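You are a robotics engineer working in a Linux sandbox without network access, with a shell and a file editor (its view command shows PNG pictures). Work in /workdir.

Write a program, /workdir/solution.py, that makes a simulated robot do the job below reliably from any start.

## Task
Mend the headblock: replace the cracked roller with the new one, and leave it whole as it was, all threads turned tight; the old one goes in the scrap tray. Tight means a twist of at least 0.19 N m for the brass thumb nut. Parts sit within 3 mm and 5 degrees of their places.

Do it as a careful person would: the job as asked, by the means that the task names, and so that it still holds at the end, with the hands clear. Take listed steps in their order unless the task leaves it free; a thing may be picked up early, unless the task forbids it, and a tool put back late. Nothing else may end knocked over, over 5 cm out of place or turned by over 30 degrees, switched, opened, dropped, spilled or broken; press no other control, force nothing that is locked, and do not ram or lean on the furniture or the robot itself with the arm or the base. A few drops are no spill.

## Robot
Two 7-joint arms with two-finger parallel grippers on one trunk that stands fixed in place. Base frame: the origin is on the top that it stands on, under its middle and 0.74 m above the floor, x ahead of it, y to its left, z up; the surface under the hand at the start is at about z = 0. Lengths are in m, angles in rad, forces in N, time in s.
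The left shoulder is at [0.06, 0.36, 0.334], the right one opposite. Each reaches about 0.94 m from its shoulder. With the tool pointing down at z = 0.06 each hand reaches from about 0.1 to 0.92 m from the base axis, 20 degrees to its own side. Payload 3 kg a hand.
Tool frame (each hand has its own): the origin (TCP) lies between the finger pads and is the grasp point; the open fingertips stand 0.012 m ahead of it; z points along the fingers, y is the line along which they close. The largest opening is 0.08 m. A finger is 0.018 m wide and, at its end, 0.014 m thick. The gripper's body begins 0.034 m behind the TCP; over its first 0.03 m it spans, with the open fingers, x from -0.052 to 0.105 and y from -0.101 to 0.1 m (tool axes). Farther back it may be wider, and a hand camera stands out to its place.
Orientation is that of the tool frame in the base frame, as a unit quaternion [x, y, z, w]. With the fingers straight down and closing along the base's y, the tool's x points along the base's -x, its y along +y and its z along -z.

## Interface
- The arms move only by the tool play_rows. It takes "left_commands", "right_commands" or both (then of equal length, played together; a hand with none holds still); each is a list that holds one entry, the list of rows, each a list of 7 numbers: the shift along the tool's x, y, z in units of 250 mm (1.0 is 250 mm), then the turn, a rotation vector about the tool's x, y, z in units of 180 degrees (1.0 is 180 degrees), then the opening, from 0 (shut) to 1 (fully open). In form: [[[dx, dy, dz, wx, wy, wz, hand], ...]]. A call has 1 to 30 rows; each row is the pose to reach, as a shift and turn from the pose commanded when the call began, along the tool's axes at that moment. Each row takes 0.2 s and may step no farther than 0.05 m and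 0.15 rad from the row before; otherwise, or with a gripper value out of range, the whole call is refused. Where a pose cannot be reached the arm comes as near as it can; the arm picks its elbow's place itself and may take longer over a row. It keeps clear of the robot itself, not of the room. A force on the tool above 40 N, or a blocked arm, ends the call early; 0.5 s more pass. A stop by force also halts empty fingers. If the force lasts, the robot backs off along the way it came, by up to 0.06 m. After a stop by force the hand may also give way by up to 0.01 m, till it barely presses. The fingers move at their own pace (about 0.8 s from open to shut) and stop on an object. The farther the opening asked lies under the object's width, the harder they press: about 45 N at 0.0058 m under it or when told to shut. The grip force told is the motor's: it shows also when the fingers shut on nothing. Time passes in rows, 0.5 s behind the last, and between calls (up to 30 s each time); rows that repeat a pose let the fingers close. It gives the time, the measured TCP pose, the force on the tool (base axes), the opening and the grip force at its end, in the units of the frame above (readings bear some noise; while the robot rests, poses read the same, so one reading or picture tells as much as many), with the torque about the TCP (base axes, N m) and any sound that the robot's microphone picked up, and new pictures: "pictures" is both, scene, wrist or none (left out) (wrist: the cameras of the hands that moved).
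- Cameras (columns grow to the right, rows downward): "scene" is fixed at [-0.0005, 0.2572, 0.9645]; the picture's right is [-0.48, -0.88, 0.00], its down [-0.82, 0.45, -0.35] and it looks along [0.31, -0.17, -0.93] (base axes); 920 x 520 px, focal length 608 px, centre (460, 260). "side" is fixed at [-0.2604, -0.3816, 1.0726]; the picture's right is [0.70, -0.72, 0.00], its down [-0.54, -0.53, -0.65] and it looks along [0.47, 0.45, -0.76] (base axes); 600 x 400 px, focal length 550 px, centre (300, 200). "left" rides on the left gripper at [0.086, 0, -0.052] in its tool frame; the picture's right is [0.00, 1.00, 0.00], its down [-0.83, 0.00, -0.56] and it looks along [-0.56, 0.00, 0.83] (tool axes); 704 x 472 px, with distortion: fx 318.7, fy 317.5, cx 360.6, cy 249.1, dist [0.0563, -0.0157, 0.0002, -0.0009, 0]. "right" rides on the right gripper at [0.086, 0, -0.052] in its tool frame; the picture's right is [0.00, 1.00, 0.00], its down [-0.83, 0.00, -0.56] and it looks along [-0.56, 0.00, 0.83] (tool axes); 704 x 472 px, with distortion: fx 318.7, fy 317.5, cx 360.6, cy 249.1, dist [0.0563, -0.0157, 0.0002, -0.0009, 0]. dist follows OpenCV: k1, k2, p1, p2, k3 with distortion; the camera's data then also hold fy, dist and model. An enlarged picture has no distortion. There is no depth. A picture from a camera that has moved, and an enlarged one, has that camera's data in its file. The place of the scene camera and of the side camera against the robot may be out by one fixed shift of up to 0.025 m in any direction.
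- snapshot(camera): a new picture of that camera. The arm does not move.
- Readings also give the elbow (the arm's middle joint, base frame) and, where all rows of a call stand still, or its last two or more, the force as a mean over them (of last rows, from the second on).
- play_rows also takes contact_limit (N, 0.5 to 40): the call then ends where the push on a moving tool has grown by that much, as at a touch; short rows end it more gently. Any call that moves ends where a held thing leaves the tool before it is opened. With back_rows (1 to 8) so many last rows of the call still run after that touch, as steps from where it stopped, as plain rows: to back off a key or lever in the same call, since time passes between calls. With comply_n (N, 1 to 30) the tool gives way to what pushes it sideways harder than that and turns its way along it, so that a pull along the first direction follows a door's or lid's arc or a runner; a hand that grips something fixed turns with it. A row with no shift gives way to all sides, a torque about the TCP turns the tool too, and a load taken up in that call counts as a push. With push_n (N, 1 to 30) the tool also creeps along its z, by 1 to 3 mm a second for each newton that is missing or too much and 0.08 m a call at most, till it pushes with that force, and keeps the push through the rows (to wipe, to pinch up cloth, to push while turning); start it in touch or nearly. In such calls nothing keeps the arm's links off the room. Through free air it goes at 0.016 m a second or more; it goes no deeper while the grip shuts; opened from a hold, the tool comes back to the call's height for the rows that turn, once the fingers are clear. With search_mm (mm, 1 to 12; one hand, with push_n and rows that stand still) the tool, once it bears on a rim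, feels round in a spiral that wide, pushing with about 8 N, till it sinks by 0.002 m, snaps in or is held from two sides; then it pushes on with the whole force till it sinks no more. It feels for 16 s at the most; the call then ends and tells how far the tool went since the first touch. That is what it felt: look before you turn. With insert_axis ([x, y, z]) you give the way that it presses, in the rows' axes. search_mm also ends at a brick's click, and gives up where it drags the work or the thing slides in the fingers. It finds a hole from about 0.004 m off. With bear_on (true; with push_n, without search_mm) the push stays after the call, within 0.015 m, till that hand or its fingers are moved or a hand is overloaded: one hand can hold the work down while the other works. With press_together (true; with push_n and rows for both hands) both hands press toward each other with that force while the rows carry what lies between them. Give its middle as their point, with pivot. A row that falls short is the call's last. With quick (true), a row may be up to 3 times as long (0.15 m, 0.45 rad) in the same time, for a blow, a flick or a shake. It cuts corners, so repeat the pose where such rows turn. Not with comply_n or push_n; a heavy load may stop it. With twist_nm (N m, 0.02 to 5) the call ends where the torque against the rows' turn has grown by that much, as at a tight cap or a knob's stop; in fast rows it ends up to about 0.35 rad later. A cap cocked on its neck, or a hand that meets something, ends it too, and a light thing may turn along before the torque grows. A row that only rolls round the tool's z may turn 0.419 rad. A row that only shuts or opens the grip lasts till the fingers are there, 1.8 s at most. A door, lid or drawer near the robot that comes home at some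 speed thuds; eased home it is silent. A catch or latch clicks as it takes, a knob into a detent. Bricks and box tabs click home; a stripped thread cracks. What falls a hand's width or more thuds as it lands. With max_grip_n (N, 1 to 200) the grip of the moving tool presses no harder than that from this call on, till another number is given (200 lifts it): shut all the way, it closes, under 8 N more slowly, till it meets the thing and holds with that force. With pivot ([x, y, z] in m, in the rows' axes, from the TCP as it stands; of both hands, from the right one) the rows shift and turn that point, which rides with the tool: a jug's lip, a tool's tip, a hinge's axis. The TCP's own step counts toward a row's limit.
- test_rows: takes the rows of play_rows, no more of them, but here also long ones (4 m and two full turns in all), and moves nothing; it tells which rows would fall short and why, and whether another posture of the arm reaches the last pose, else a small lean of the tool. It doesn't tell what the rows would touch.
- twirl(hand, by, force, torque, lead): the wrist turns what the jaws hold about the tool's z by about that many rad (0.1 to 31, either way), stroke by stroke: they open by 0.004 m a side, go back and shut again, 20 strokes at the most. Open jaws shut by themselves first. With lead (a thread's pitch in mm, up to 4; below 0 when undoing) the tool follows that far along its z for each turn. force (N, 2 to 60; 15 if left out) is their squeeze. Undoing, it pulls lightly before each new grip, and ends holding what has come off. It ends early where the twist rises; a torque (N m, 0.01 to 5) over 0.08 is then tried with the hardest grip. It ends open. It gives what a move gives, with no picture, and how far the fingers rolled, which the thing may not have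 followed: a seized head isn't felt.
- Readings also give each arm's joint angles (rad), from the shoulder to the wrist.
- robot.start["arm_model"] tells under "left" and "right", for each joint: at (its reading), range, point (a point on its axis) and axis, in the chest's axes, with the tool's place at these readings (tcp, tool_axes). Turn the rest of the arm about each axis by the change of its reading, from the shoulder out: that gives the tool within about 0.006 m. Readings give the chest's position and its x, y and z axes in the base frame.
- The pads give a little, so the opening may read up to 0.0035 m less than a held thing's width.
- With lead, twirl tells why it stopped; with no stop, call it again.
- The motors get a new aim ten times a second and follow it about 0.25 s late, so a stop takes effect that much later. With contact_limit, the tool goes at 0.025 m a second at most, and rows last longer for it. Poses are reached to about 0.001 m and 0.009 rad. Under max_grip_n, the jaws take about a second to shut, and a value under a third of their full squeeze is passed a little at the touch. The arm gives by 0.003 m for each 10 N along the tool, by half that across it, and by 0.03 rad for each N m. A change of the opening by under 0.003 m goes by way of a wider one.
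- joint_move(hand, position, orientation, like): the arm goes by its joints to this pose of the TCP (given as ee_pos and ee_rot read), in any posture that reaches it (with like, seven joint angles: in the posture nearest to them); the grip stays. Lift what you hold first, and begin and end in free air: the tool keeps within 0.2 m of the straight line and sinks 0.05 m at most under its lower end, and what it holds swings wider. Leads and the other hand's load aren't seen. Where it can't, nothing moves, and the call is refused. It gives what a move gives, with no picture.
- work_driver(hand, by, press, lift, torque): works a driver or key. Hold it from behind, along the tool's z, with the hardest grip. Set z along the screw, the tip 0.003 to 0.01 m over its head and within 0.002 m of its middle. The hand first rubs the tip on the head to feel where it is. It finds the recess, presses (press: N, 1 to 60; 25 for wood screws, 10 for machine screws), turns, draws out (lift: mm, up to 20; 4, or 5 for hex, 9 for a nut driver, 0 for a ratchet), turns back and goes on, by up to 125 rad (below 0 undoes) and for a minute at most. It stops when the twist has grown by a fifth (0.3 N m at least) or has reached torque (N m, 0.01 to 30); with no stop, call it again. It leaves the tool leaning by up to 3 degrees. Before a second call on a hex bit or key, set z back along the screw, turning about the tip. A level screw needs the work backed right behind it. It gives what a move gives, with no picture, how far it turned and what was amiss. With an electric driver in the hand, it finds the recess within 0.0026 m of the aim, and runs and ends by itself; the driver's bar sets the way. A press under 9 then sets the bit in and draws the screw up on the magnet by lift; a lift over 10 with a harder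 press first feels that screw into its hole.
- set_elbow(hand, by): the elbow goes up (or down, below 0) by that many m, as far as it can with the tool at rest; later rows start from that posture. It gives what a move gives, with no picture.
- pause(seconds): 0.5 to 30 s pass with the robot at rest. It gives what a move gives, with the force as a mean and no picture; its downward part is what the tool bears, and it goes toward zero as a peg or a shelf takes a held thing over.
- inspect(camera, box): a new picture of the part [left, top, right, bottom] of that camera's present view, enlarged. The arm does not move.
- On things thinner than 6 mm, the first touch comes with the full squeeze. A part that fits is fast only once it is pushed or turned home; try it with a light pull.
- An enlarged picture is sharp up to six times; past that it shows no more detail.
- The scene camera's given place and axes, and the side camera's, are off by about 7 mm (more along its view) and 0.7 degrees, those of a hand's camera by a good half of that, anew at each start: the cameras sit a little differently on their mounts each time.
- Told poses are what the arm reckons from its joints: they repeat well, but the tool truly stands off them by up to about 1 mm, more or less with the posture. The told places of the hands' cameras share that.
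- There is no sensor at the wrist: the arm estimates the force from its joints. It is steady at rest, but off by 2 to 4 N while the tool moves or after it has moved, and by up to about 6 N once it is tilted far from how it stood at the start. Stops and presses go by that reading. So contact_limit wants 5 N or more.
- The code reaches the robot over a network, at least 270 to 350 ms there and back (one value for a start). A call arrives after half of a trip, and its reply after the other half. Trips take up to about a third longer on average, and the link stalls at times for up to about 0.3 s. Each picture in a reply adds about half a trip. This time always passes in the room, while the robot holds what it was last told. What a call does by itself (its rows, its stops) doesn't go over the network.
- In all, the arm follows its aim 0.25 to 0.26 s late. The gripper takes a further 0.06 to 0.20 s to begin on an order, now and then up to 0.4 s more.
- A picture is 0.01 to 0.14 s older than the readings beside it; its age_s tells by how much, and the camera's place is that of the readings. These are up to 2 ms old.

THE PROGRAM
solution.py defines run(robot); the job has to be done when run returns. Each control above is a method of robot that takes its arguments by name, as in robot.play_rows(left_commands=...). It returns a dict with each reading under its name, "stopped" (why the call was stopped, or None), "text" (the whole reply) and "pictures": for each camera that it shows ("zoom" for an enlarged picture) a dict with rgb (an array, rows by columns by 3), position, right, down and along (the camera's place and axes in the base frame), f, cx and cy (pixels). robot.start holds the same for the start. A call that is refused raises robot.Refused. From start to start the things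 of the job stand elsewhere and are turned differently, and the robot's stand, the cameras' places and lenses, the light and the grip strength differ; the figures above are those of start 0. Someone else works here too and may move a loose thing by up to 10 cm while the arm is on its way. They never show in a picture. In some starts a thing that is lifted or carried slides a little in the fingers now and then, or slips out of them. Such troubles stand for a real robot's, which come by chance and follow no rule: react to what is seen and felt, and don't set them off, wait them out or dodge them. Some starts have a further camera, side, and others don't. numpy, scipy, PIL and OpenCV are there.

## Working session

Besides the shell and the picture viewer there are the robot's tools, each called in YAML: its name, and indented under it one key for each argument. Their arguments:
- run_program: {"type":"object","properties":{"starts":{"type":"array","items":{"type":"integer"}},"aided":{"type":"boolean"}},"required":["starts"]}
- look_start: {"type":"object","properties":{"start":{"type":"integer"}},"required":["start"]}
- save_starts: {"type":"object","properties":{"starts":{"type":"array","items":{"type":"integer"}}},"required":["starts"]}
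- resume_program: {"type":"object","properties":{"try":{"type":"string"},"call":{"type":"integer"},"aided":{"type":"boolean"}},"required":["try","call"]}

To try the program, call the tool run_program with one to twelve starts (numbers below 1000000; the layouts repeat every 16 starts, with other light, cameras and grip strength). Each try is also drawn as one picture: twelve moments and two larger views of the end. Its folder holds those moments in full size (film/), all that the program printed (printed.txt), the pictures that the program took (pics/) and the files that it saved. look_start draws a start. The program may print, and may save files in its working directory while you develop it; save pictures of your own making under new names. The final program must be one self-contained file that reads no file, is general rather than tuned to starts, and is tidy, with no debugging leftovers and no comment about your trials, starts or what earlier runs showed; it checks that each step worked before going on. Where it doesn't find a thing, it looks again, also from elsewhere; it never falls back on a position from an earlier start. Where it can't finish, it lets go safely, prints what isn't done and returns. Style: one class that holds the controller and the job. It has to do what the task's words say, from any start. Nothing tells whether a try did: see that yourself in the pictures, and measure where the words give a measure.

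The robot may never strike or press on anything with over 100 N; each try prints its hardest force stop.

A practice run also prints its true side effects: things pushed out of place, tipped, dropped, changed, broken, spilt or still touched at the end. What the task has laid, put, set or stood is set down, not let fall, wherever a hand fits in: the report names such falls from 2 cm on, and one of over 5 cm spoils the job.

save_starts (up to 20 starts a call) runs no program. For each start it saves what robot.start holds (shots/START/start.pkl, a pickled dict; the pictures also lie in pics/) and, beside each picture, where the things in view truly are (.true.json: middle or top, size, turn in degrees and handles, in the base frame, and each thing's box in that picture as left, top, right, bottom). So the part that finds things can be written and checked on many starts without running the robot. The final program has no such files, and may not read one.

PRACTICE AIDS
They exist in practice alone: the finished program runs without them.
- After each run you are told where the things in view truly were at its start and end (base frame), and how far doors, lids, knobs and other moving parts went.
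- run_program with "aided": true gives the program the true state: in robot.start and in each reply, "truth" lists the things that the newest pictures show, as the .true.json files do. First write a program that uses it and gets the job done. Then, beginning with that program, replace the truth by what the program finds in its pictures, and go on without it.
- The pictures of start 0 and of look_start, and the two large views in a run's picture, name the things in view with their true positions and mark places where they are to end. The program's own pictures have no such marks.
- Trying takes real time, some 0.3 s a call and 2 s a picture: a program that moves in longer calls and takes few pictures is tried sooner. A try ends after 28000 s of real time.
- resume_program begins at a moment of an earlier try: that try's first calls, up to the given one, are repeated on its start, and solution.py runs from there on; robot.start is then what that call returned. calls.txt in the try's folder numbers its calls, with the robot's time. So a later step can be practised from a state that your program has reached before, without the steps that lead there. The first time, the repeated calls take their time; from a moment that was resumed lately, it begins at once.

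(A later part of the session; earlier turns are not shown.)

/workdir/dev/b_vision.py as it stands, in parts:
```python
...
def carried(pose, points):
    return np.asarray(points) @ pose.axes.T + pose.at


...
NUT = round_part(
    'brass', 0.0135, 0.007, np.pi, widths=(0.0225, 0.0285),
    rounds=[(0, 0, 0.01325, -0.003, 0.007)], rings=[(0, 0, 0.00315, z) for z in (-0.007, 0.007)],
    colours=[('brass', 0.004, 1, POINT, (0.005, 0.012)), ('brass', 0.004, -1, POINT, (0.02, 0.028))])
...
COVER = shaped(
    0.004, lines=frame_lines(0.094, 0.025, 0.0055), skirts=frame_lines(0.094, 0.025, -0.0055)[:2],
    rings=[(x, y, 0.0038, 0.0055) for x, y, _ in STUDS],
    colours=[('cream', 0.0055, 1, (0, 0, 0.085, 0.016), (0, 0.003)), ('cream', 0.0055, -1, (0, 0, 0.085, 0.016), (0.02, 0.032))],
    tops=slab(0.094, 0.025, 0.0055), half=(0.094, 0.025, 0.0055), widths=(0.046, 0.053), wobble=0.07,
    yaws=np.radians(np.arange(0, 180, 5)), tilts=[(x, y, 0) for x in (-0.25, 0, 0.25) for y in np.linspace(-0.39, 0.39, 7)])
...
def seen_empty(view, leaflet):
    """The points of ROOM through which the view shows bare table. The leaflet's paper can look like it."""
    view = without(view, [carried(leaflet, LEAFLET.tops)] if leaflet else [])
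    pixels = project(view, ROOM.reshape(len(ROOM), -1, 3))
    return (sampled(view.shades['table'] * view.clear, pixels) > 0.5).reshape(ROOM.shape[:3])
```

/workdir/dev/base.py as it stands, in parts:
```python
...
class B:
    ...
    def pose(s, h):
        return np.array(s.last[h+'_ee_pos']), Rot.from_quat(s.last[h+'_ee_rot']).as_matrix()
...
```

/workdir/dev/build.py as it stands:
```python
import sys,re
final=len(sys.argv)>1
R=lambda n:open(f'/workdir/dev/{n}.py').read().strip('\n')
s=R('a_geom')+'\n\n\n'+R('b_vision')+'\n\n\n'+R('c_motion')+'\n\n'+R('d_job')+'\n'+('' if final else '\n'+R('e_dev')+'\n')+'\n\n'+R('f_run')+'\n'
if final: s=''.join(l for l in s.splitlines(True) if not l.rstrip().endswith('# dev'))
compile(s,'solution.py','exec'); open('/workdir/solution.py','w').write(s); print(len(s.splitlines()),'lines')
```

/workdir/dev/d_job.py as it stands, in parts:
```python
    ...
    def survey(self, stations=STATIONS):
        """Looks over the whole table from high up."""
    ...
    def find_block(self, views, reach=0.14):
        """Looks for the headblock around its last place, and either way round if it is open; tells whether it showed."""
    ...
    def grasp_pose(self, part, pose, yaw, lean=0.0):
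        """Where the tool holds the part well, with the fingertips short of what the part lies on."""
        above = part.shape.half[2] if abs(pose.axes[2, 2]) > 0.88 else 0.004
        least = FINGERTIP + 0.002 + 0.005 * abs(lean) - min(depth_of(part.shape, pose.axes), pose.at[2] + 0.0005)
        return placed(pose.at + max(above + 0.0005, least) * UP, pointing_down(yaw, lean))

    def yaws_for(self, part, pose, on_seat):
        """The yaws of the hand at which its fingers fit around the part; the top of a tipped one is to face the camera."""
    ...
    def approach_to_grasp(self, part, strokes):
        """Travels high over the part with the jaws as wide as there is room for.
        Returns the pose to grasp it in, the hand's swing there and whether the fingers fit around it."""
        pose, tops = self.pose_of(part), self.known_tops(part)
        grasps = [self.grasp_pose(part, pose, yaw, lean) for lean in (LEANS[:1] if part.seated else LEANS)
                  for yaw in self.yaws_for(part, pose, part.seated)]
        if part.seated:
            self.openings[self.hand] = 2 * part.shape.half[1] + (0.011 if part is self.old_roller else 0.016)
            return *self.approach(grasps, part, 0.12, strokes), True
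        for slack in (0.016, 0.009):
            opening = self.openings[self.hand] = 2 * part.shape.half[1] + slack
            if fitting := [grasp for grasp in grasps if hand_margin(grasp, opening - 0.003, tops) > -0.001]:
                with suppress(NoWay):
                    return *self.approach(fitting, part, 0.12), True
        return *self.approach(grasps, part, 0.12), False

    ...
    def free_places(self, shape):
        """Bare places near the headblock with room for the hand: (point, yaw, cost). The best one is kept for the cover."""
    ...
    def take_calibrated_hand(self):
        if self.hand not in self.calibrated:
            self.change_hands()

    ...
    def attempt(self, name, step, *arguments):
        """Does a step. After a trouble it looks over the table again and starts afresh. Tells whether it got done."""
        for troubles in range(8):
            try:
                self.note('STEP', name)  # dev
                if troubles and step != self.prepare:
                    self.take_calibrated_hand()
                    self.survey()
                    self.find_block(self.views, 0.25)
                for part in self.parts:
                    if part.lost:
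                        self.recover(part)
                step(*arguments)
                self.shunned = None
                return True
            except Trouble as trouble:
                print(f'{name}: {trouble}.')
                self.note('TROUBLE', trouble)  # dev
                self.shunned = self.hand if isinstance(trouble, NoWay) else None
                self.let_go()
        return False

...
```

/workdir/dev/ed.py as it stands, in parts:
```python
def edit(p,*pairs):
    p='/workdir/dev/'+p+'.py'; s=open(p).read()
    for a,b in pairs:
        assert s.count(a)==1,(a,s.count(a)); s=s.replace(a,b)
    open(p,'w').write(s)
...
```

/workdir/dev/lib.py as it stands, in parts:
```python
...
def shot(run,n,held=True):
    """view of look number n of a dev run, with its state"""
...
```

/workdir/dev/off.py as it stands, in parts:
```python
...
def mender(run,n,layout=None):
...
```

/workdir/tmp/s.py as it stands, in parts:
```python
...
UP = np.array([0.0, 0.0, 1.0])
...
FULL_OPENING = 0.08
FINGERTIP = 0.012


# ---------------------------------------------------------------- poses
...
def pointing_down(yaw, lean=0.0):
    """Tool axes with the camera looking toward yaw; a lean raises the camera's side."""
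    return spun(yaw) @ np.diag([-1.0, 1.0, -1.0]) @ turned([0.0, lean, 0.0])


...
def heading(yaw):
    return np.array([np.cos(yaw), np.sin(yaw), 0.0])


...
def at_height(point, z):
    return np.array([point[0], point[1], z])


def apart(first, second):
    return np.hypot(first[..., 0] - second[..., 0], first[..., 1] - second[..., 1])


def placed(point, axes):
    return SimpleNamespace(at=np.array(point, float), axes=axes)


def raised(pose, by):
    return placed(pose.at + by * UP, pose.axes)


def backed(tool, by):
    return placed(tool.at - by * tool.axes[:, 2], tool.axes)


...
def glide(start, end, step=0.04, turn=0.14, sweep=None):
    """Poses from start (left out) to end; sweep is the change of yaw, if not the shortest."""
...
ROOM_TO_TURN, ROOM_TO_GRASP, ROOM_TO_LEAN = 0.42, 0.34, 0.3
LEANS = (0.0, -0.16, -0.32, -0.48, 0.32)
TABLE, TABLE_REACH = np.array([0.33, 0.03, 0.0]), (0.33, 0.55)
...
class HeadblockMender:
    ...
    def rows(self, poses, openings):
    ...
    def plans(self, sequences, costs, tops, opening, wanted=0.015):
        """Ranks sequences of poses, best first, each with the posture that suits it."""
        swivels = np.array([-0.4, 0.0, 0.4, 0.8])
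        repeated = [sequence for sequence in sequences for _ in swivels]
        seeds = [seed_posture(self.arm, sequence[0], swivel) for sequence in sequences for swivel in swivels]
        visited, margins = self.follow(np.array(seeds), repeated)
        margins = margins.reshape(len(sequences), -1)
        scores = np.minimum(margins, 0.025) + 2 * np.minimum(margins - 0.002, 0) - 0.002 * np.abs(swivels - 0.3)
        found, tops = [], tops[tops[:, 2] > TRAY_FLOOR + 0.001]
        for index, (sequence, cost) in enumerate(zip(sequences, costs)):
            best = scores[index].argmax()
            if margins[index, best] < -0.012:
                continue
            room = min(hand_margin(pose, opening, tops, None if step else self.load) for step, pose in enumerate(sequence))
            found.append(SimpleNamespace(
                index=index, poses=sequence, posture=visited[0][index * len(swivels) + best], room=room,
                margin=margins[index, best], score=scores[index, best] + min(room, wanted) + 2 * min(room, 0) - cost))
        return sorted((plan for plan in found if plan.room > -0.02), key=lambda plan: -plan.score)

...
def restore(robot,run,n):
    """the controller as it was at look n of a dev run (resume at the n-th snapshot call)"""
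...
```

```bash
cd /workdir; awk '/STEP put the new roller/,0' runs/049_start237/log.txt | grep -v sight | cut -c1-250 | head -36; echo =====; grep -n -B3 -A3 -E "limit at|TROUBLE" runs/049_start243/log.txt | cut -c1-200; grep -E "LEAFLET|STEP" runs/049_start243/log.txt | cut -c1-120
```

```text
479.9 STEP put the new roller on
487.3 HAND right
490.3 plan 10 margin 0.029 room 0.030 [0.123  0.1583 0.0206] yaw 88 lean 0.00
494.8 look 35 [0.1236 0.1585 0.1412]
496.9 look 36 [0.1233 0.158  0.0602]
496.9 fetch new roller q 0.37 [0.1228 0.1581 0.0094] [ 0.01    0.2585 -0.5611] 
496.9 plan 10 margin 0.029 room 0.030 [0.1228 0.1579 0.0205] yaw 88 lean 0.00
499.9 look 37 [0.1225 0.158  0.1407]
499.9 plan 59 margin 0.001 room 0.016 [0.0845 0.2399 0.0204] yaw 111 lean -0.48
499.9 refused right hand would fall short: row 8, 9 (row 8: the arm would meet the robot's body; short by 0.042 m and 0.0 rad; no clear posture reaches the last pose from here; it does with the tool turned by [0.122, 0.227, 0.087] rad about the base 
503.0 refused right hand would fall short: row 1, 2 (row 1: the arm would meet the robot's body; short by 0.041 m and 0.0 rad; no clear posture reaches the last pose from here; it does with the tool turned by [0.122, 0.227, 0.087] rad about the base 
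503.0 plan 58 margin 0.001 room 0.032 [0.0845 0.2399 0.0204] yaw 88 lean -0.48
506.8 refused right hand would fall short: row 1, 2 (row 1: the arm would meet the robot's body; short by 0.042 m and 0.0 rad; no clear posture reaches the last pose from here; it does with the tool turned by [0.192, 0.157, 0.087] rad about the base 
506.8 plan 42 margin -0.007 room 0.024 [0.0845 0.2399 0.0204] yaw 88 lean -0.32
506.8 refused right hand would fall short: row 3, 4 (row 3: the arm would meet the robot's body; short by 0.049 m and 0.0 rad; no clear posture reaches the last pose from here; it does with the tool turned by [0.384, 0.332, 0.122] rad about the base 
509.6 refused right hand would fall short: row 1, 2 (row 1: the arm would meet the robot's body; short by 0.049 m and 0.0 rad; no clear posture reaches the last pose from here; it does with the tool turned by [0.384, 0.332, 0.122] rad about the base 
509.6 plan 57 margin -0.003 room 0.041 [0.0845 0.2399 0.0204] yaw 66 lean -0.48
509.6 REFUSAL joint_move it found no way there; nothing moved
509.6 refused right hand would fall short: row 2, 3, 4, 5, 6 (row 2: the arm would meet the robot's body; short by 0.0 m and 0.07 rad; no clear posture reaches the last pose from here; it does with the tool turned by [0.244, 0.07, 0.087] rad about th
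509.6 plan 43 margin -0.007 room 0.014 [0.0845 0.2399 0.0204] yaw 111 lean -0.32
509.6 refused right hand would fall short: row 4, 5 (row 4: the arm would meet the robot's body; short by 0.049 m and 0.0 rad; no clear posture reaches the last pose from here; it does with the tool turned by [0.227, 0.454, 0.122] rad about the base 
513.2 refused right hand would fall short: row 1, 2 (row 1: the arm would meet the robot's body; short by 0.049 m and 0.0 rad; no clear posture reaches the last pose from here; it does with the tool turned by [0.227, 0.454, 0.122] rad about the base 
513.2 plan 60 margin -0.002 room 0.005 [0.0845 0.2399 0.0204] yaw 133 lean -0.48
513.2 refused right hand would fall short: row 2, 3, 4, 5, 6 (row 2: the arm would meet the robot's body; short by 0.0 m and 0.052 rad; no clear posture reaches the last pose from here; it does with the tool turned by [0.192, 0.175, 0.0] rad about th
513.2 REFUSAL joint_move it found no way there; nothing moved
513.2 plan 59 margin 0.001 room 0.016 [0.0845 0.2399 0.0204] yaw 111 lean -0.48
513.2 refused right hand would fall short: row 3, 4 (row 3: the arm would meet the robot's body; short by 0.042 m and 0.0 rad; no clear posture reaches the last pose from here; it does with the tool turned by [0.122, 0.227, 0.087] rad about the base 
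516.4 refused right hand would fall short: row 1, 2 (row 1: the arm would meet the robot's body; short by 0.042 m and 0.0 rad; no clear posture reaches the last pose from here; it does with the tool turned by [0.122, 0.227, 0.087] rad about the base 
516.4 plan 58 margin 0.001 room 0.032 [0.0845 0.2399 0.0204] yaw 88 lean -0.48
519.7 refused right hand would fall short: row 1, 2 (row 1: the arm would meet the robot's body; short by 0.042 m and 0.0 rad; no clear posture reaches the last pose from here; it does with the tool turned by [0.192, 0.157, 0.087] rad about the base 
519.7 plan 42 margin -0.007 room 0.024 [0.0845 0.2399 0.0204] yaw 88 lean -0.32
519.7 refused right hand would fall short: row 3, 4 (row 3: the arm would meet the robot's body; short by 0.049 m and 0.0 rad; no clear posture reaches the last pose from here; it does with the tool turned by [0.384, 0.332, 0.122] rad about the base 
522.4 refused right hand would fall short: row 1, 2 (row 1: the arm would meet the robot's body; short by 0.049 m and 0.0 rad; no clear posture reaches the last pose from here; it does with the tool turned by [0.384, 0.332, 0.122] rad about the base 
522.4 plan 43 margin -0.007 room 0.014 [0.0845 0.2399 0.0204] yaw 111 lean -0.32
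522.4 refused right hand would fall short: row 4, 5 (row 4: the arm would meet the robot's body; short by 0.049 m and 0.0 rad; no clear posture reaches the last pose from here; it does with the tool turned by [0.227, 0.454, 0.122] rad about the base 
525.2 refused right hand would fall short: row 1, 2 (row 1: the arm would meet the robot's body; short by 0.049 m and 0.0 rad; no clear posture reaches the last pose from here; it does with the tool turned by [0.227, 0.454, 0.122] rad about the base 
=====
168-483.8 lower gap 23.8 off [0.1 0. ] [1.3 2.3 0.4]
169-483.8 look 38 [ 0.2269 -0.0115  0.068 ]
170-483.8 grip new roller q 0.86 [-0.1403 -0.074   0.1433 -0.0105 -0.0565  0.0014] w 0.0311 
171:490.7 stop stopped in row 2 (right hand): the force on the tool passed its limit at 40 N (the readings are from after the stop); the commanded pose is now the measured one [ 0.2261 -0.0113  0.0441
172-490.7 look 39 [ 0.2261 -0.0113  0.0441]
173-490.7 grip new roller q 0.73 [-0.0574 -0.2974 -0.2635 -0.0078 -0.0648  0.0009] w 0.0311 
174-490.7 felt gap 0.1 [-0.7071  0.2099 -0.072 ]
0.0 STEP find the headblock
16.7 sight ['LEAFLET'] | [ 0.4865 -0.0071  0.    ] c1.24 q0.66 t0 | [ 0.5721  0.2067 -0.0001] c0.77 q0.34 t0 | [0.5357 0
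41.4 sight ['LEAFLET'] | [ 0.4819 -0.0043  0.    ] c1.23 q0.82 t0 | [0.5839 0.2111 0.    ] c0.81 q0.37 t0 | [ 0.5173  0.
41.4 STEP take off the first nut
204.7 STEP take off the second nut
387.9 STEP take off the cover
416.6 STEP look into the headblock
421.9 STEP put the cracked roller in the scrap tray
453.0 STEP put the new roller on
495.7 STEP put the cover on
535.2 STEP do up the first nut
710.4 STEP do up the second nut
879.5 STEP see that the cracked roller is still in the tray
```

View /workdir/runs/049_start243/film.png

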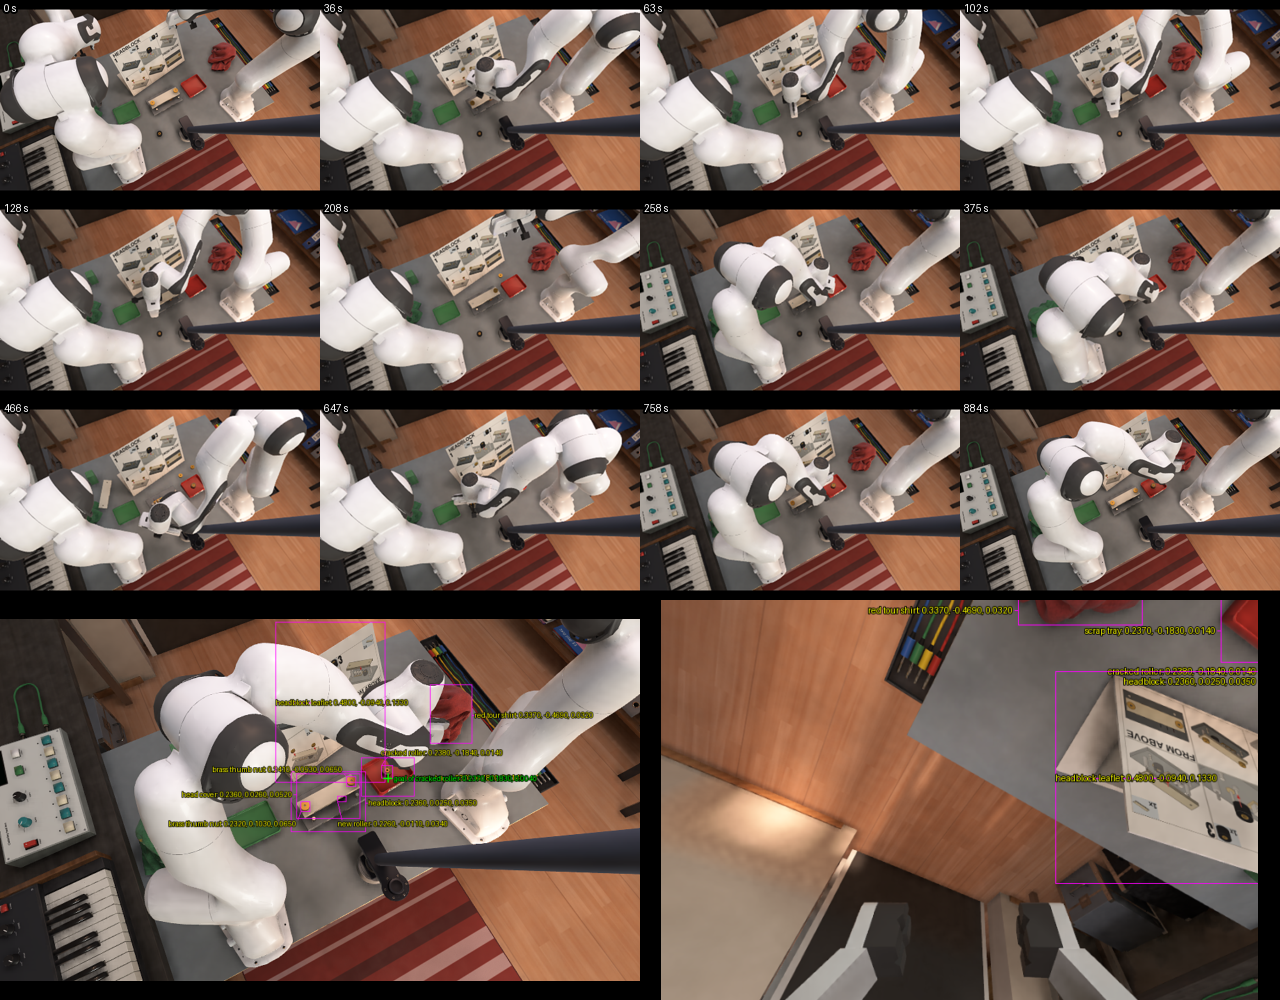

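```bash
cd /workdir && grep snapshot runs/049_start237/calls.txt | sed -n '35p;37p'; cat > dev/x2.py <<'EOF'
def run(robot):
    m=restore(robot,'049_start237',37)
    import pickle
    P=np.array([0.0845,0.2399,0.0]); foot=m.arms['left'].points[0]; away=np.arctan2(*(foot-P)[1::-1])
    print('toward foot',np.degrees(away),apart(P,foot))
    out=[]
    def ok(pose):
        path=glide(m.aim,raised(pose,0.1),0.1,0.4)+[raised(pose,0.03),pose]
        t=robot.test_rows(right_commands=m.rows(path,[0.048]*len(path)))['text']
        r='Y' if 'fall short' not in t else 'p' if 'another posture of the arm reaches' in t else '.'
        pl=m.plans([[pose]],[0],np.zeros((0,3)),0.048)
        out.append((pose.at,pose.axes,r,t[-300:]))
        return r+('%3.0f'%(pl[0].margin*1e3) if pl else '  -')
    for z,off in ((0.02,0),(0.032,0.014)):
        print('z',z,'off',off)
        for base,leans in ((0,(-0.32,-0.48,-0.6,-0.72)),(np.pi,(0.5,0.7,0.9,1.1))):
            for lean in leans:
                print('%5.2f'%lean,*[ok(placed(at_height(P,z)-off*heading(away),pointing_down(away+base+np.radians(d),lean))) for d in (-45,-30,-15,0,15,30,45)],flush=True)
    pickle.dump(out,open('reach.pkl','wb'))
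EOF
dev/xp
```

```text
182 495.2 s snapshot
187 500.3 s snapshot
```

resume_program:
  try: "049_start237"
  call: 187

```text
start 237: the program ran to its end; ended at 545 s after 112 calls; force stops 0; side effects: none; picture: runs/050_start237/film.png
truly, at the start (base frame, m): headblock middle [0.303, -0.039, 0.035], turned -137.0 degrees; new roller middle [0.124, 0.157, 0.01], turned 144.0 degrees; head cover middle [0.303, -0.039, 0.053], turned -137.0 degrees; brass thumb nut middle [0.361, 0.014, 0.065], turned -137.0 degrees; brass thumb nut middle [0.246, -0.092, 0.065], turned -137.0 degrees; cracked roller middle [0.268, -0.054, 0.034], turned -137.0 degrees; scrap tray top [0.296, -0.313, 0.004], turned -116.0 degrees; headblock leaflet middle [0.543, -0.022, 0.133], turned -86.0 degrees; green tile block middle [0.56, 0.26, 0.048], turned 89.0 degrees; scrap tray middle [0.296, -0.313, 0.014], turned -116.0 degrees; red tour shirt middle [0.337, -0.569, 0.032], its own corners (two of the hem, then the upper outer ends) [[0.416, -0.565, 0.001], [0.344, -0.573, 0.001], [0.288, -0.471, 0.001], [0.392, -0.646, 0.001]], the middle of its top edge [0.253, -0.547, 0.005], 20% lying open; green spares tray middle [0.32, 0.171, 0.006], turned -77.0 degrees
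truly, at the end (base frame, m): headblock middle [0.303, -0.039, 0.035], turned -137.0 degrees; new roller middle [0.085, 0.238, 0.01], turned 149.0 degrees; head cover middle [0.18, 0.049, 0.006], turned -120.0 degrees; brass thumb nut middle [0.36, -0.191, 0.007], turned -67.0 degrees; brass thumb nut middle [0.421, -0.33, 0.007], turned -172.0 degrees; cracked roller middle [0.295, -0.312, 0.014], turned -115.0 degrees; scrap tray top [0.296, -0.313, 0.004], turned -116.0 degrees; plectrum tin middle [0.14, 0.3, 0.008], turned -87.0 degrees; green spares tray middle [0.32, 0.171, 0.006], turned -77.0 degrees; green tour shirt middle [0.343, 0.391, 0.032], its own corners (two of the hem, then the upper outer ends) [[0.264, 0.387, 0.001], [0.336, 0.395, 0.001], [0.392, 0.293, 0.001], [0.288, 0.468, 0.001]], the middle of its top edge [0.427, 0.369, 0.005], 20% lying open; step four key middle [0.569, 0.589, 0.123], slid to -0.0 (shut 0.0, open 0.003); step five key middle [0.611, 0.589, 0.123], slid to -0.0 (shut 0.0, open 0.003); step three key middle [0.527, 0.589, 0.123], slid to -0.0 (shut 0.0, open 0.003); step six key middle [0.653, 0.589, 0.123], slid to -0.0 (shut 0.0, open 0.003); step two key middle [0.485, 0.589, 0.123], slid to -0.0 (shut 0.0, open 0.003); drum machine tempo knob middle [0.58, 0.681, 0.138], turned to 135.0 degrees (shut 0.0, open 270.0)
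truly, parts that move: step five key slides from 0 (shut) to 3 (open) mm: -0 at the start, -0 to -0 on the way, -0 at the end; third a synthesiser key turns from 0 (shut) to 4 (open) degrees: -0 at the start, -0 to -0 on the way, -0 at the end; third g synthesiser key turns from 0 (shut) to 4 (open) degrees: -0 at the start, -0 to -0 on the way, -0 at the end; third b synthesiser key turns from 0 (shut) to 4 (open) degrees: -0 at the start, -0 to -0 on the way, -0 at the end; third f synthesiser key turns from 0 (shut) to 4 (open) degrees: -0 at the start, -0 to -0 on the way, -0 at the end; step four key slides from 0 (shut) to 3 (open) mm: -0 at the start, -0 to -0 on the way, -0 at the end; step three key slides from 0 (shut) to 3 (open) mm: -0 at the start, -0 to -0 on the way, -0 at the end; step six key slides from 0 (shut) to 3 (open) mm: -0 at the start, -0 to -0 on the way, -0 at the end
toward foot 101.57574045442034 0.12259351532605628
z 0.02 off 0
-0.32 .  - . -9 . -8 . -7 . -8 . -9 .  -
-0.48 . -8 . -2 .  0 .  1 .  0 . -2 . -8
-0.60 .  - .  - .  6 Y  7 .  6 .  3 . -2
-0.72 .  - p  0 Y  0 Y  - p  5 p  8 .  3
 0.50 .  - .  - .  - .  - .  - .  - .  -
 0.70 .  - .  - .  - .  - .  - .  - .  -
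 0.90 . -7 .  - . -9 .  - . -9 . -8 . -7
 1.10 .  - .  - .  - p  - p  - p 10 .  8
z 0.032 off 0.014
-0.32 . -6 .  5 .  6 .  7 .  6 .  5 . -6
-0.48 .  3 Y 12 Y 14 Y 15 Y 14 Y 12 .  3
-0.60 .  - Y  - Y 13 Y 16 Y 20 Y 17 .  9
-0.72 .  - Y  0 Y  0 Y  - Y  8 Y 22 p 14
 0.50 .  - .  - .  - .  - .  - .  - .  -
 0.70 . -7 .-11 .  - .  - .  - .-11 . -7
 0.90 .-11 .  - p  0 Y  - Y  - Y  6 .  7
 1.10 .  - .  - .  - Y  - Y  - p 24 . 22
```

```bash
cd /workdir && cat > tmp/e.py <<'EOF'
import sys; sys.path.insert(0,'dev'); from ed import *
edit('c_motion',
("LEANS = (0.0, -0.16, -0.32, -0.48, 0.32)","LEANS = (0.0, -0.16, -0.32, -0.46, -0.57, 0.32)"),
("2 * np.minimum(margins - 0.002, 0)","2 * np.minimum(margins - 0.005, 0)"))
edit('d_job',
('''        """Where the tool holds the part well, with the fingertips short of what the part lies on."""
''','''        """Where the tool holds the part well, with the fingertips and the camera short of what the part lies on."""
'''),
("""        return placed(pose.at + max(above + 0.0005, least) * UP, pointing_down(yaw, lean))
""","""        tool = placed(pose.at + max(above + 0.0005, least) * UP, pointing_down(yaw, lean))
        return backed(tool, max(0.003 - carried(tool, CAMERA_CORNER)[2], 0) / np.cos(lean))
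"""),
("""                  for yaw in self.yaws_for(part, pose, part.seated)]
        if part.seated:
""","""                  for yaw in self.yaws_for(part, pose, part.seated)]
        grasps = [grasp for grasp in grasps if apart(grasp.at, pose.at) < 0.004]
        if part.seated:
"""),
("""                if troubles and step != self.prepare:
                    self.take_calibrated_hand()
                    self.survey()
                    self.find_block(self.views, 0.25)
""","""                if step != self.prepare:
                    self.take_calibrated_hand()
                    self.survey()
                    if troubles:
                        self.find_block(self.views, 0.25)
"""),
('''"""Does a step. After a trouble it looks over the table again and starts afresh. Tells whether it got done."""''',
 '''"""Looks over the table, as things may have been moved, and does a step; after a trouble it starts afresh.
        Tells whether the step got done."""'''))
edit('a_geom',("FINGERTIP = 0.012\n","FINGERTIP = 0.012\nCAMERA_CORNER = (0.105, 0.0, -0.04)\n"))
EOF
python3 tmp/e.py && python3 dev/build.py && cat > tmp/p.py <<'EOF'
exec(open('/workdir/dev/off.py').read())
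import os,re
m=mender('049_start237',37); m.note=lambda *a:None
for part,z in ((m.new_roller,0.01),(m.nuts[0],0.007)):
  for lean in LEANS:
    g=m.grasp_pose(part,placed([0,0,z],np.eye(3)),0,lean); print(part.name,lean,g.at)
for run in sorted(os.listdir('runs')):
    if not re.match(r'04[89]_',run): continue
    m=mender(run,10); m.note=lambda *a:None
    out=[]
    for k in range(2):
        if k: m.empty=np.any([seen_empty(shot(run,n),m.leaflet) for n in (1,2,3)],axis=0)
        for shape in (COVER,NUT):
            p=min(m.free_places(shape),key=lambda p:p[2]); out.append('%5.2f %5.2f c%.3f'%(*p[0][:2],p[2]))
    print(run,int(run[-3:])%16,' | '.join(out),flush=True)
EOF
timeout 550 python3 tmp/p.py
```

```text
1841 lines
new roller 0.0 [0.     0.     0.0205]
new roller -0.16 [0.     0.     0.0205]
new roller -0.32 [0.     0.     0.0205]
new roller -0.46 [0.     0.     0.0205]
new roller -0.57 [-0.0035  0.      0.026 ]
new roller 0.32 [0.     0.     0.0205]
nut 0.0 [0.     0.     0.0145]
nut -0.16 [0.     0.     0.0148]
nut -0.32 [0.     0.     0.0156]
nut -0.46 [0.     0.     0.0163]
nut -0.57 [-0.0059  0.      0.026 ]
nut 0.32 [0.     0.     0.0156]
048_start222 14  0.44 -0.19 c0.011 |  0.20 -0.03 c0.005 |  0.44 -0.19 c0.011 |  0.20 -0.03 c0.005
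048_start223 15  0.42 -0.21 c0.012 |  0.34  0.27 c0.009 |  0.44 -0.21 c0.012 |  0.34  0.27 c0.009
048_start224 0  0.34 -0.15 c0.009 |  0.18  0.09 c0.008 |  0.32 -0.15 c0.010 |  0.18  0.09 c0.008
048_start225 1  0.46 -0.13 c0.008 |  0.20 -0.05 c0.005 |  0.46 -0.13 c0.008 |  0.20 -0.05 c0.005
048_start226 2  0.22  0.05 c0.006 |  0.32  0.01 c0.009 |  0.22  0.05 c0.006 |  0.32  0.01 c0.009
048_start227 3  0.52 -0.37 c0.015 |  0.34 -0.15 c0.007 |  0.52 -0.39 c0.015 |  0.34 -0.15 c0.007
048_start228 4  0.18  0.07 c0.013 |  0.38 -0.25 c0.008 |  0.18  0.07 c0.013 |  0.38 -0.25 c0.008
048_start229 5  0.50 -0.21 c0.013 |  0.32 -0.03 c0.012 |  0.50 -0.21 c0.013 |  0.32 -0.03 c0.012
049_start232 8  0.36  0.11 c0.011 |  0.42  0.27 c0.008 |  0.36  0.11 c0.011 |  0.42  0.27 c0.008
049_start233 9  0.30  0.07 c0.009 |  0.30 -0.07 c0.005 |  0.30  0.07 c0.009 |  0.30 -0.07 c0.005
049_start234 10  0.44 -0.21 c0.010 |  0.30 -0.05 c0.009 |  0.44 -0.21 c0.010 |  0.30 -0.05 c0.009
049_start235 11  0.38 -0.03 c0.005 |  0.36 -0.19 c0.009 |  0.38 -0.03 c0.005 |  0.36 -0.19 c0.009
049_start236 12  0.42 -0.17 c0.010 |  0.18 -0.03 c0.007 |  0.42 -0.17 c0.011 |  0.18 -0.03 c0.007
049_start237 13  0.18  0.07 c0.006 |  0.34 -0.17 c0.004 |  0.18  0.07 c0.006 |  0.34 -0.17 c0.004
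049_start243 3  0.52 -0.37 c0.015 |  0.34 -0.17 c0.007 |  0.52 -0.39 c0.015 |  0.34 -0.17 c0.007
049_start246 6  0.34  0.19 c0.007 |  0.24 -0.05 c0.005 |  0.34  0.19 c0.007 |  0.24 -0.05 c0.005
```

```bash
cd /workdir && cat > dev/x2.py <<'EOF'
def run(robot):
    m=restore(robot,'049_start237',37)
    print(m.attempt('roller',m.put_on,m.new_roller))
    print(m.attempt('cover',m.put_on,m.cover))
EOF
dev/xp
```

```text
(no output)
```

resume_program:
  try: "049_start237"
  call: 187

```text
start 237: the program ran to its end; ended at 636 s after 87 calls; force stops 0; side effects: none; picture: runs/051_start237/film.png
truly, at the start (base frame, m): headblock middle [0.303, -0.039, 0.035], turned -137.0 degrees; new roller middle [0.124, 0.157, 0.01], turned 144.0 degrees; head cover middle [0.303, -0.039, 0.053], turned -137.0 degrees; brass thumb nut middle [0.361, 0.014, 0.065], turned -137.0 degrees; brass thumb nut middle [0.246, -0.092, 0.065], turned -137.0 degrees; cracked roller middle [0.268, -0.054, 0.034], turned -137.0 degrees; scrap tray top [0.296, -0.313, 0.004], turned -116.0 degrees; headblock leaflet middle [0.543, -0.022, 0.133], turned -86.0 degrees; green tile block middle [0.56, 0.26, 0.048], turned 89.0 degrees; scrap tray middle [0.296, -0.313, 0.014], turned -116.0 degrees; red tour shirt middle [0.337, -0.569, 0.032], its own corners (two of the hem, then the upper outer ends) [[0.416, -0.565, 0.001], [0.344, -0.573, 0.001], [0.288, -0.471, 0.001], [0.392, -0.646, 0.001]], the middle of its top edge [0.253, -0.547, 0.005], 20% lying open; green spares tray middle [0.32, 0.171, 0.006], turned -77.0 degrees
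truly, at the end (base frame, m): headblock middle [0.303, -0.039, 0.035], turned -137.0 degrees; new roller middle [0.268, -0.054, 0.034], turned 162.0 degrees; head cover middle [0.304, -0.038, 0.053], turned -136.0 degrees; brass thumb nut middle [0.36, -0.191, 0.007], turned -67.0 degrees; headblock leaflet middle [0.543, -0.022, 0.133], turned -86.0 degrees; green spares tray middle [0.32, 0.171, 0.006], turned -77.0 degrees; scrap tray middle [0.296, -0.313, 0.014], turned -116.0 degrees; step four key middle [0.569, 0.589, 0.123], slid to -0.0 (shut 0.0, open 0.003); step five key middle [0.611, 0.589, 0.123], slid to -0.0 (shut 0.0, open 0.003); step three key middle [0.527, 0.589, 0.123], slid to -0.0 (shut 0.0, open 0.003); step six key middle [0.653, 0.589, 0.123], slid to -0.0 (shut 0.0, open 0.003); step two key middle [0.485, 0.589, 0.123], slid to -0.0 (shut 0.0, open 0.003); drum machine tempo knob middle [0.58, 0.681, 0.138], turned to 135.0 degrees (shut 0.0, open 270.0); step seven key middle [0.695, 0.589, 0.123], slid to -0.0 (shut 0.0, open 0.003); drum machine voice knob middle [0.5, 0.681, 0.138], turned to 0.0 degrees (shut 0.0, open 120.0); step one key middle [0.443, 0.589, 0.123], slid to -0.0 (shut 0.0, open 0.003)
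truly, parts that move: step four key slides from 0 (shut) to 3 (open) mm: -0 at the start, -0 to -0 on the way, -0 at the end; step five key slides from 0 (shut) to 3 (open) mm: -0 at the start, -0 to -0 on the way, -0 at the end; step three key slides from 0 (shut) to 3 (open) mm: -0 at the start, -0 to -0 on the way, -0 at the end; step six key slides from 0 (shut) to 3 (open) mm: -0 at the start, -0 to -0 on the way, -0 at the end; step two key slides from 0 (shut) to 3 (open) mm: -0 at the start, -0 to -0 on the way, -0 at the end; drum machine tempo knob turns from 0 (shut) to 270 (open) degrees: 135 at the start, 135 to 135 on the way, 135 at the end; step seven key slides from 0 (shut) to 3 (open) mm: -0 at the start, -0 to -0 on the way, -0 at the end; drum machine voice knob turns from 0 (shut) to 120 (open) degrees: 0 at the start, 0 to 0 on the way, 0 at the end
True
True
```

```bash
cd /workdir && grep -v sight runs/051_start237/log.txt | grep -v " look " | cut -c1-170 | head -50
```

```text
499.9 STEP roller
515.0 plan 10 margin 0.029 room 0.019 [0.1228 0.1579 0.0205] yaw 88 lean 0.00
520.4 plan 74 margin 0.008 room 0.030 [0.0844 0.236  0.026 ] yaw 88 lean -0.57
520.4 REFUSAL joint_move it found no way there; nothing moved
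526.2 fetch new roller q 0.93 [0.0842 0.2392 0.0105] [ 0.2235 -0.469   0.53  ] 
530.6 lower gap -0.4 off [-0.3  0.4] [-1.5 -1.3 -0.9]
532.4 shut 38 0.0306 36.1 [-1.3 -0.8 -0.5]
534.4 plan 24 margin 0.092 room 0.026 [ 0.5    -0.3287  0.0332] yaw 90 lean -0.30
534.4 refused right hand would fall short: row 13, 14, 15, 16, 17, 18, 19, 20, 21, 22, 23, 24, 25, 26, 27 (row 13: the arm would meet the robot's body; short by 0.017 m a
544.5 grip new roller q 0.62 [-0.2254  0.3687  1.1915 -0.0135 -0.0726  0.1679] w 0.0306 
549.4 stop stopped in row 9 (right hand): the force on the tool changed by as much as was asked; the commanded pose now lies on the row's line, as far along as the tool g
549.4 lower gap -0.3 off [0.3 0.2] [-2.8 -0.3  0.8]
552.0 plan 1 margin 0.088 room 0.020 [ 0.5003 -0.3299  0.0241] yaw 88 lean 0.00
555.8 fetch new roller q 0.95 [ 0.5005 -0.3333  0.01  ] [ 0.2375 -3.4433 -3.5557] 
560.1 lower gap -0.0 off [ 0.3 -0.3] [-2.5 -0.2  1.7]
561.9 shut 38 0.0306 36.0 [-2.6 -0.4  2.2]
564.0 plan 3 margin 0.045 room 0.005 [ 0.2687 -0.0537  0.0445] yaw 98 lean 0.00
569.2 grip new roller q 0.91 [ 0.1055  0.5686 -0.0293  0.024   0.1816  0.0001] w 0.0306 
569.2 block q 0.52 s 347 [ 0.3024 -0.0379  0.0003] [-0.7343 -0.3635  0.2583] turn -0.28 
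575.9 stop stopped in row 16 (right hand): the force on the tool changed by as much as was asked; the commanded pose now lies on the row's line, as far along as the tool 
575.9 lower gap 0.0 off [-0.5 -0.2] [0.3 0.6 3.9]
580.8 seated new roller q 0.87 [ 0.0844 -0.0543  0.1549] tilt 0.2 
580.8 STEP cover
595.1 plan 0 margin 0.033 room 0.011 [0.1804 0.05   0.014 ] yaw 60 lean 0.00
603.4 fetch cover q 0.95 [0.1791 0.0507 0.0054] [ 0.0531  0.0003 -0.0959] 
607.8 lower gap -0.1 off [0.3 0.5] [-2.5 -0.9  3.4]
609.5 shut 38 0.0498 35.8 [-2.2 -0.3  3.1]
611.5 plan 0 margin 0.061 room 0.041 [ 0.3708 -0.1109  0.12  ] yaw 43 lean 0.00
615.5 grip cover q 0.37 [ 0.8376  0.0903 -2.756  -0.0021  0.3258 -0.1328] w 0.0498 
615.5 block q 0.48 s 137 [ 0.3028 -0.0369  0.0003] [0.3908 1.0627 0.3143] turn 0.54 
615.5 plan 0 margin 0.065 room 0.009 [ 0.3032 -0.0365  0.061 ] yaw 43 lean 0.00
619.1 grip cover q 0.58 [ 0.627   0.4138  0.5721 -0.0067 -0.4974 -0.1462] w 0.0498 
619.1 block q 0.43 s 124 [ 0.303  -0.0368  0.0001] [0.1701 0.1213 0.0802] turn -0.22 
623.8 stop stopped in row 6 (right hand): the force on the tool changed by as much as was asked; the commanded pose now lies on the row's line, as far along as the tool g
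623.8 lower gap 14.7 off [-0.1 -0.1] [-2.3 -1.1  3.9]
623.8 grip cover q 0.54 [-0.5321  0.5346 -1.2961 -0.0098 -0.6238 -0.023 ] w 0.0498 
630.2 stop stopped in row 2 (right hand): it sank and bears again, or is held from two sides; the commanded pose is now the measured one [ 0.3044 -0.0368  0.0609] [ 0.304
630.2 grip cover q 0.77 [ 0.2217 -0.1555  0.7547 -0.0097  0.0652  0.1956] w 0.0498 
630.2 felt gap -0.2 [ 0.2525 -0.5622 -0.7021]
635.4 seated cover q 0.95 [-0.1282 -0.4358 -0.1526] tilt 0.2 
```

```bash
cd /workdir && python3 dev/build.py && python3 dev/undef.py; wc -l solution.py; ls runs | tail -5
```

```text
1841 lines
undefined set()
no attr {'__dict__'}
unused methods {'mend', '__init__'}
unused {'run'}
1841 solution.py
049_start237
049_start243
049_start246
050_start237
051_start237
```

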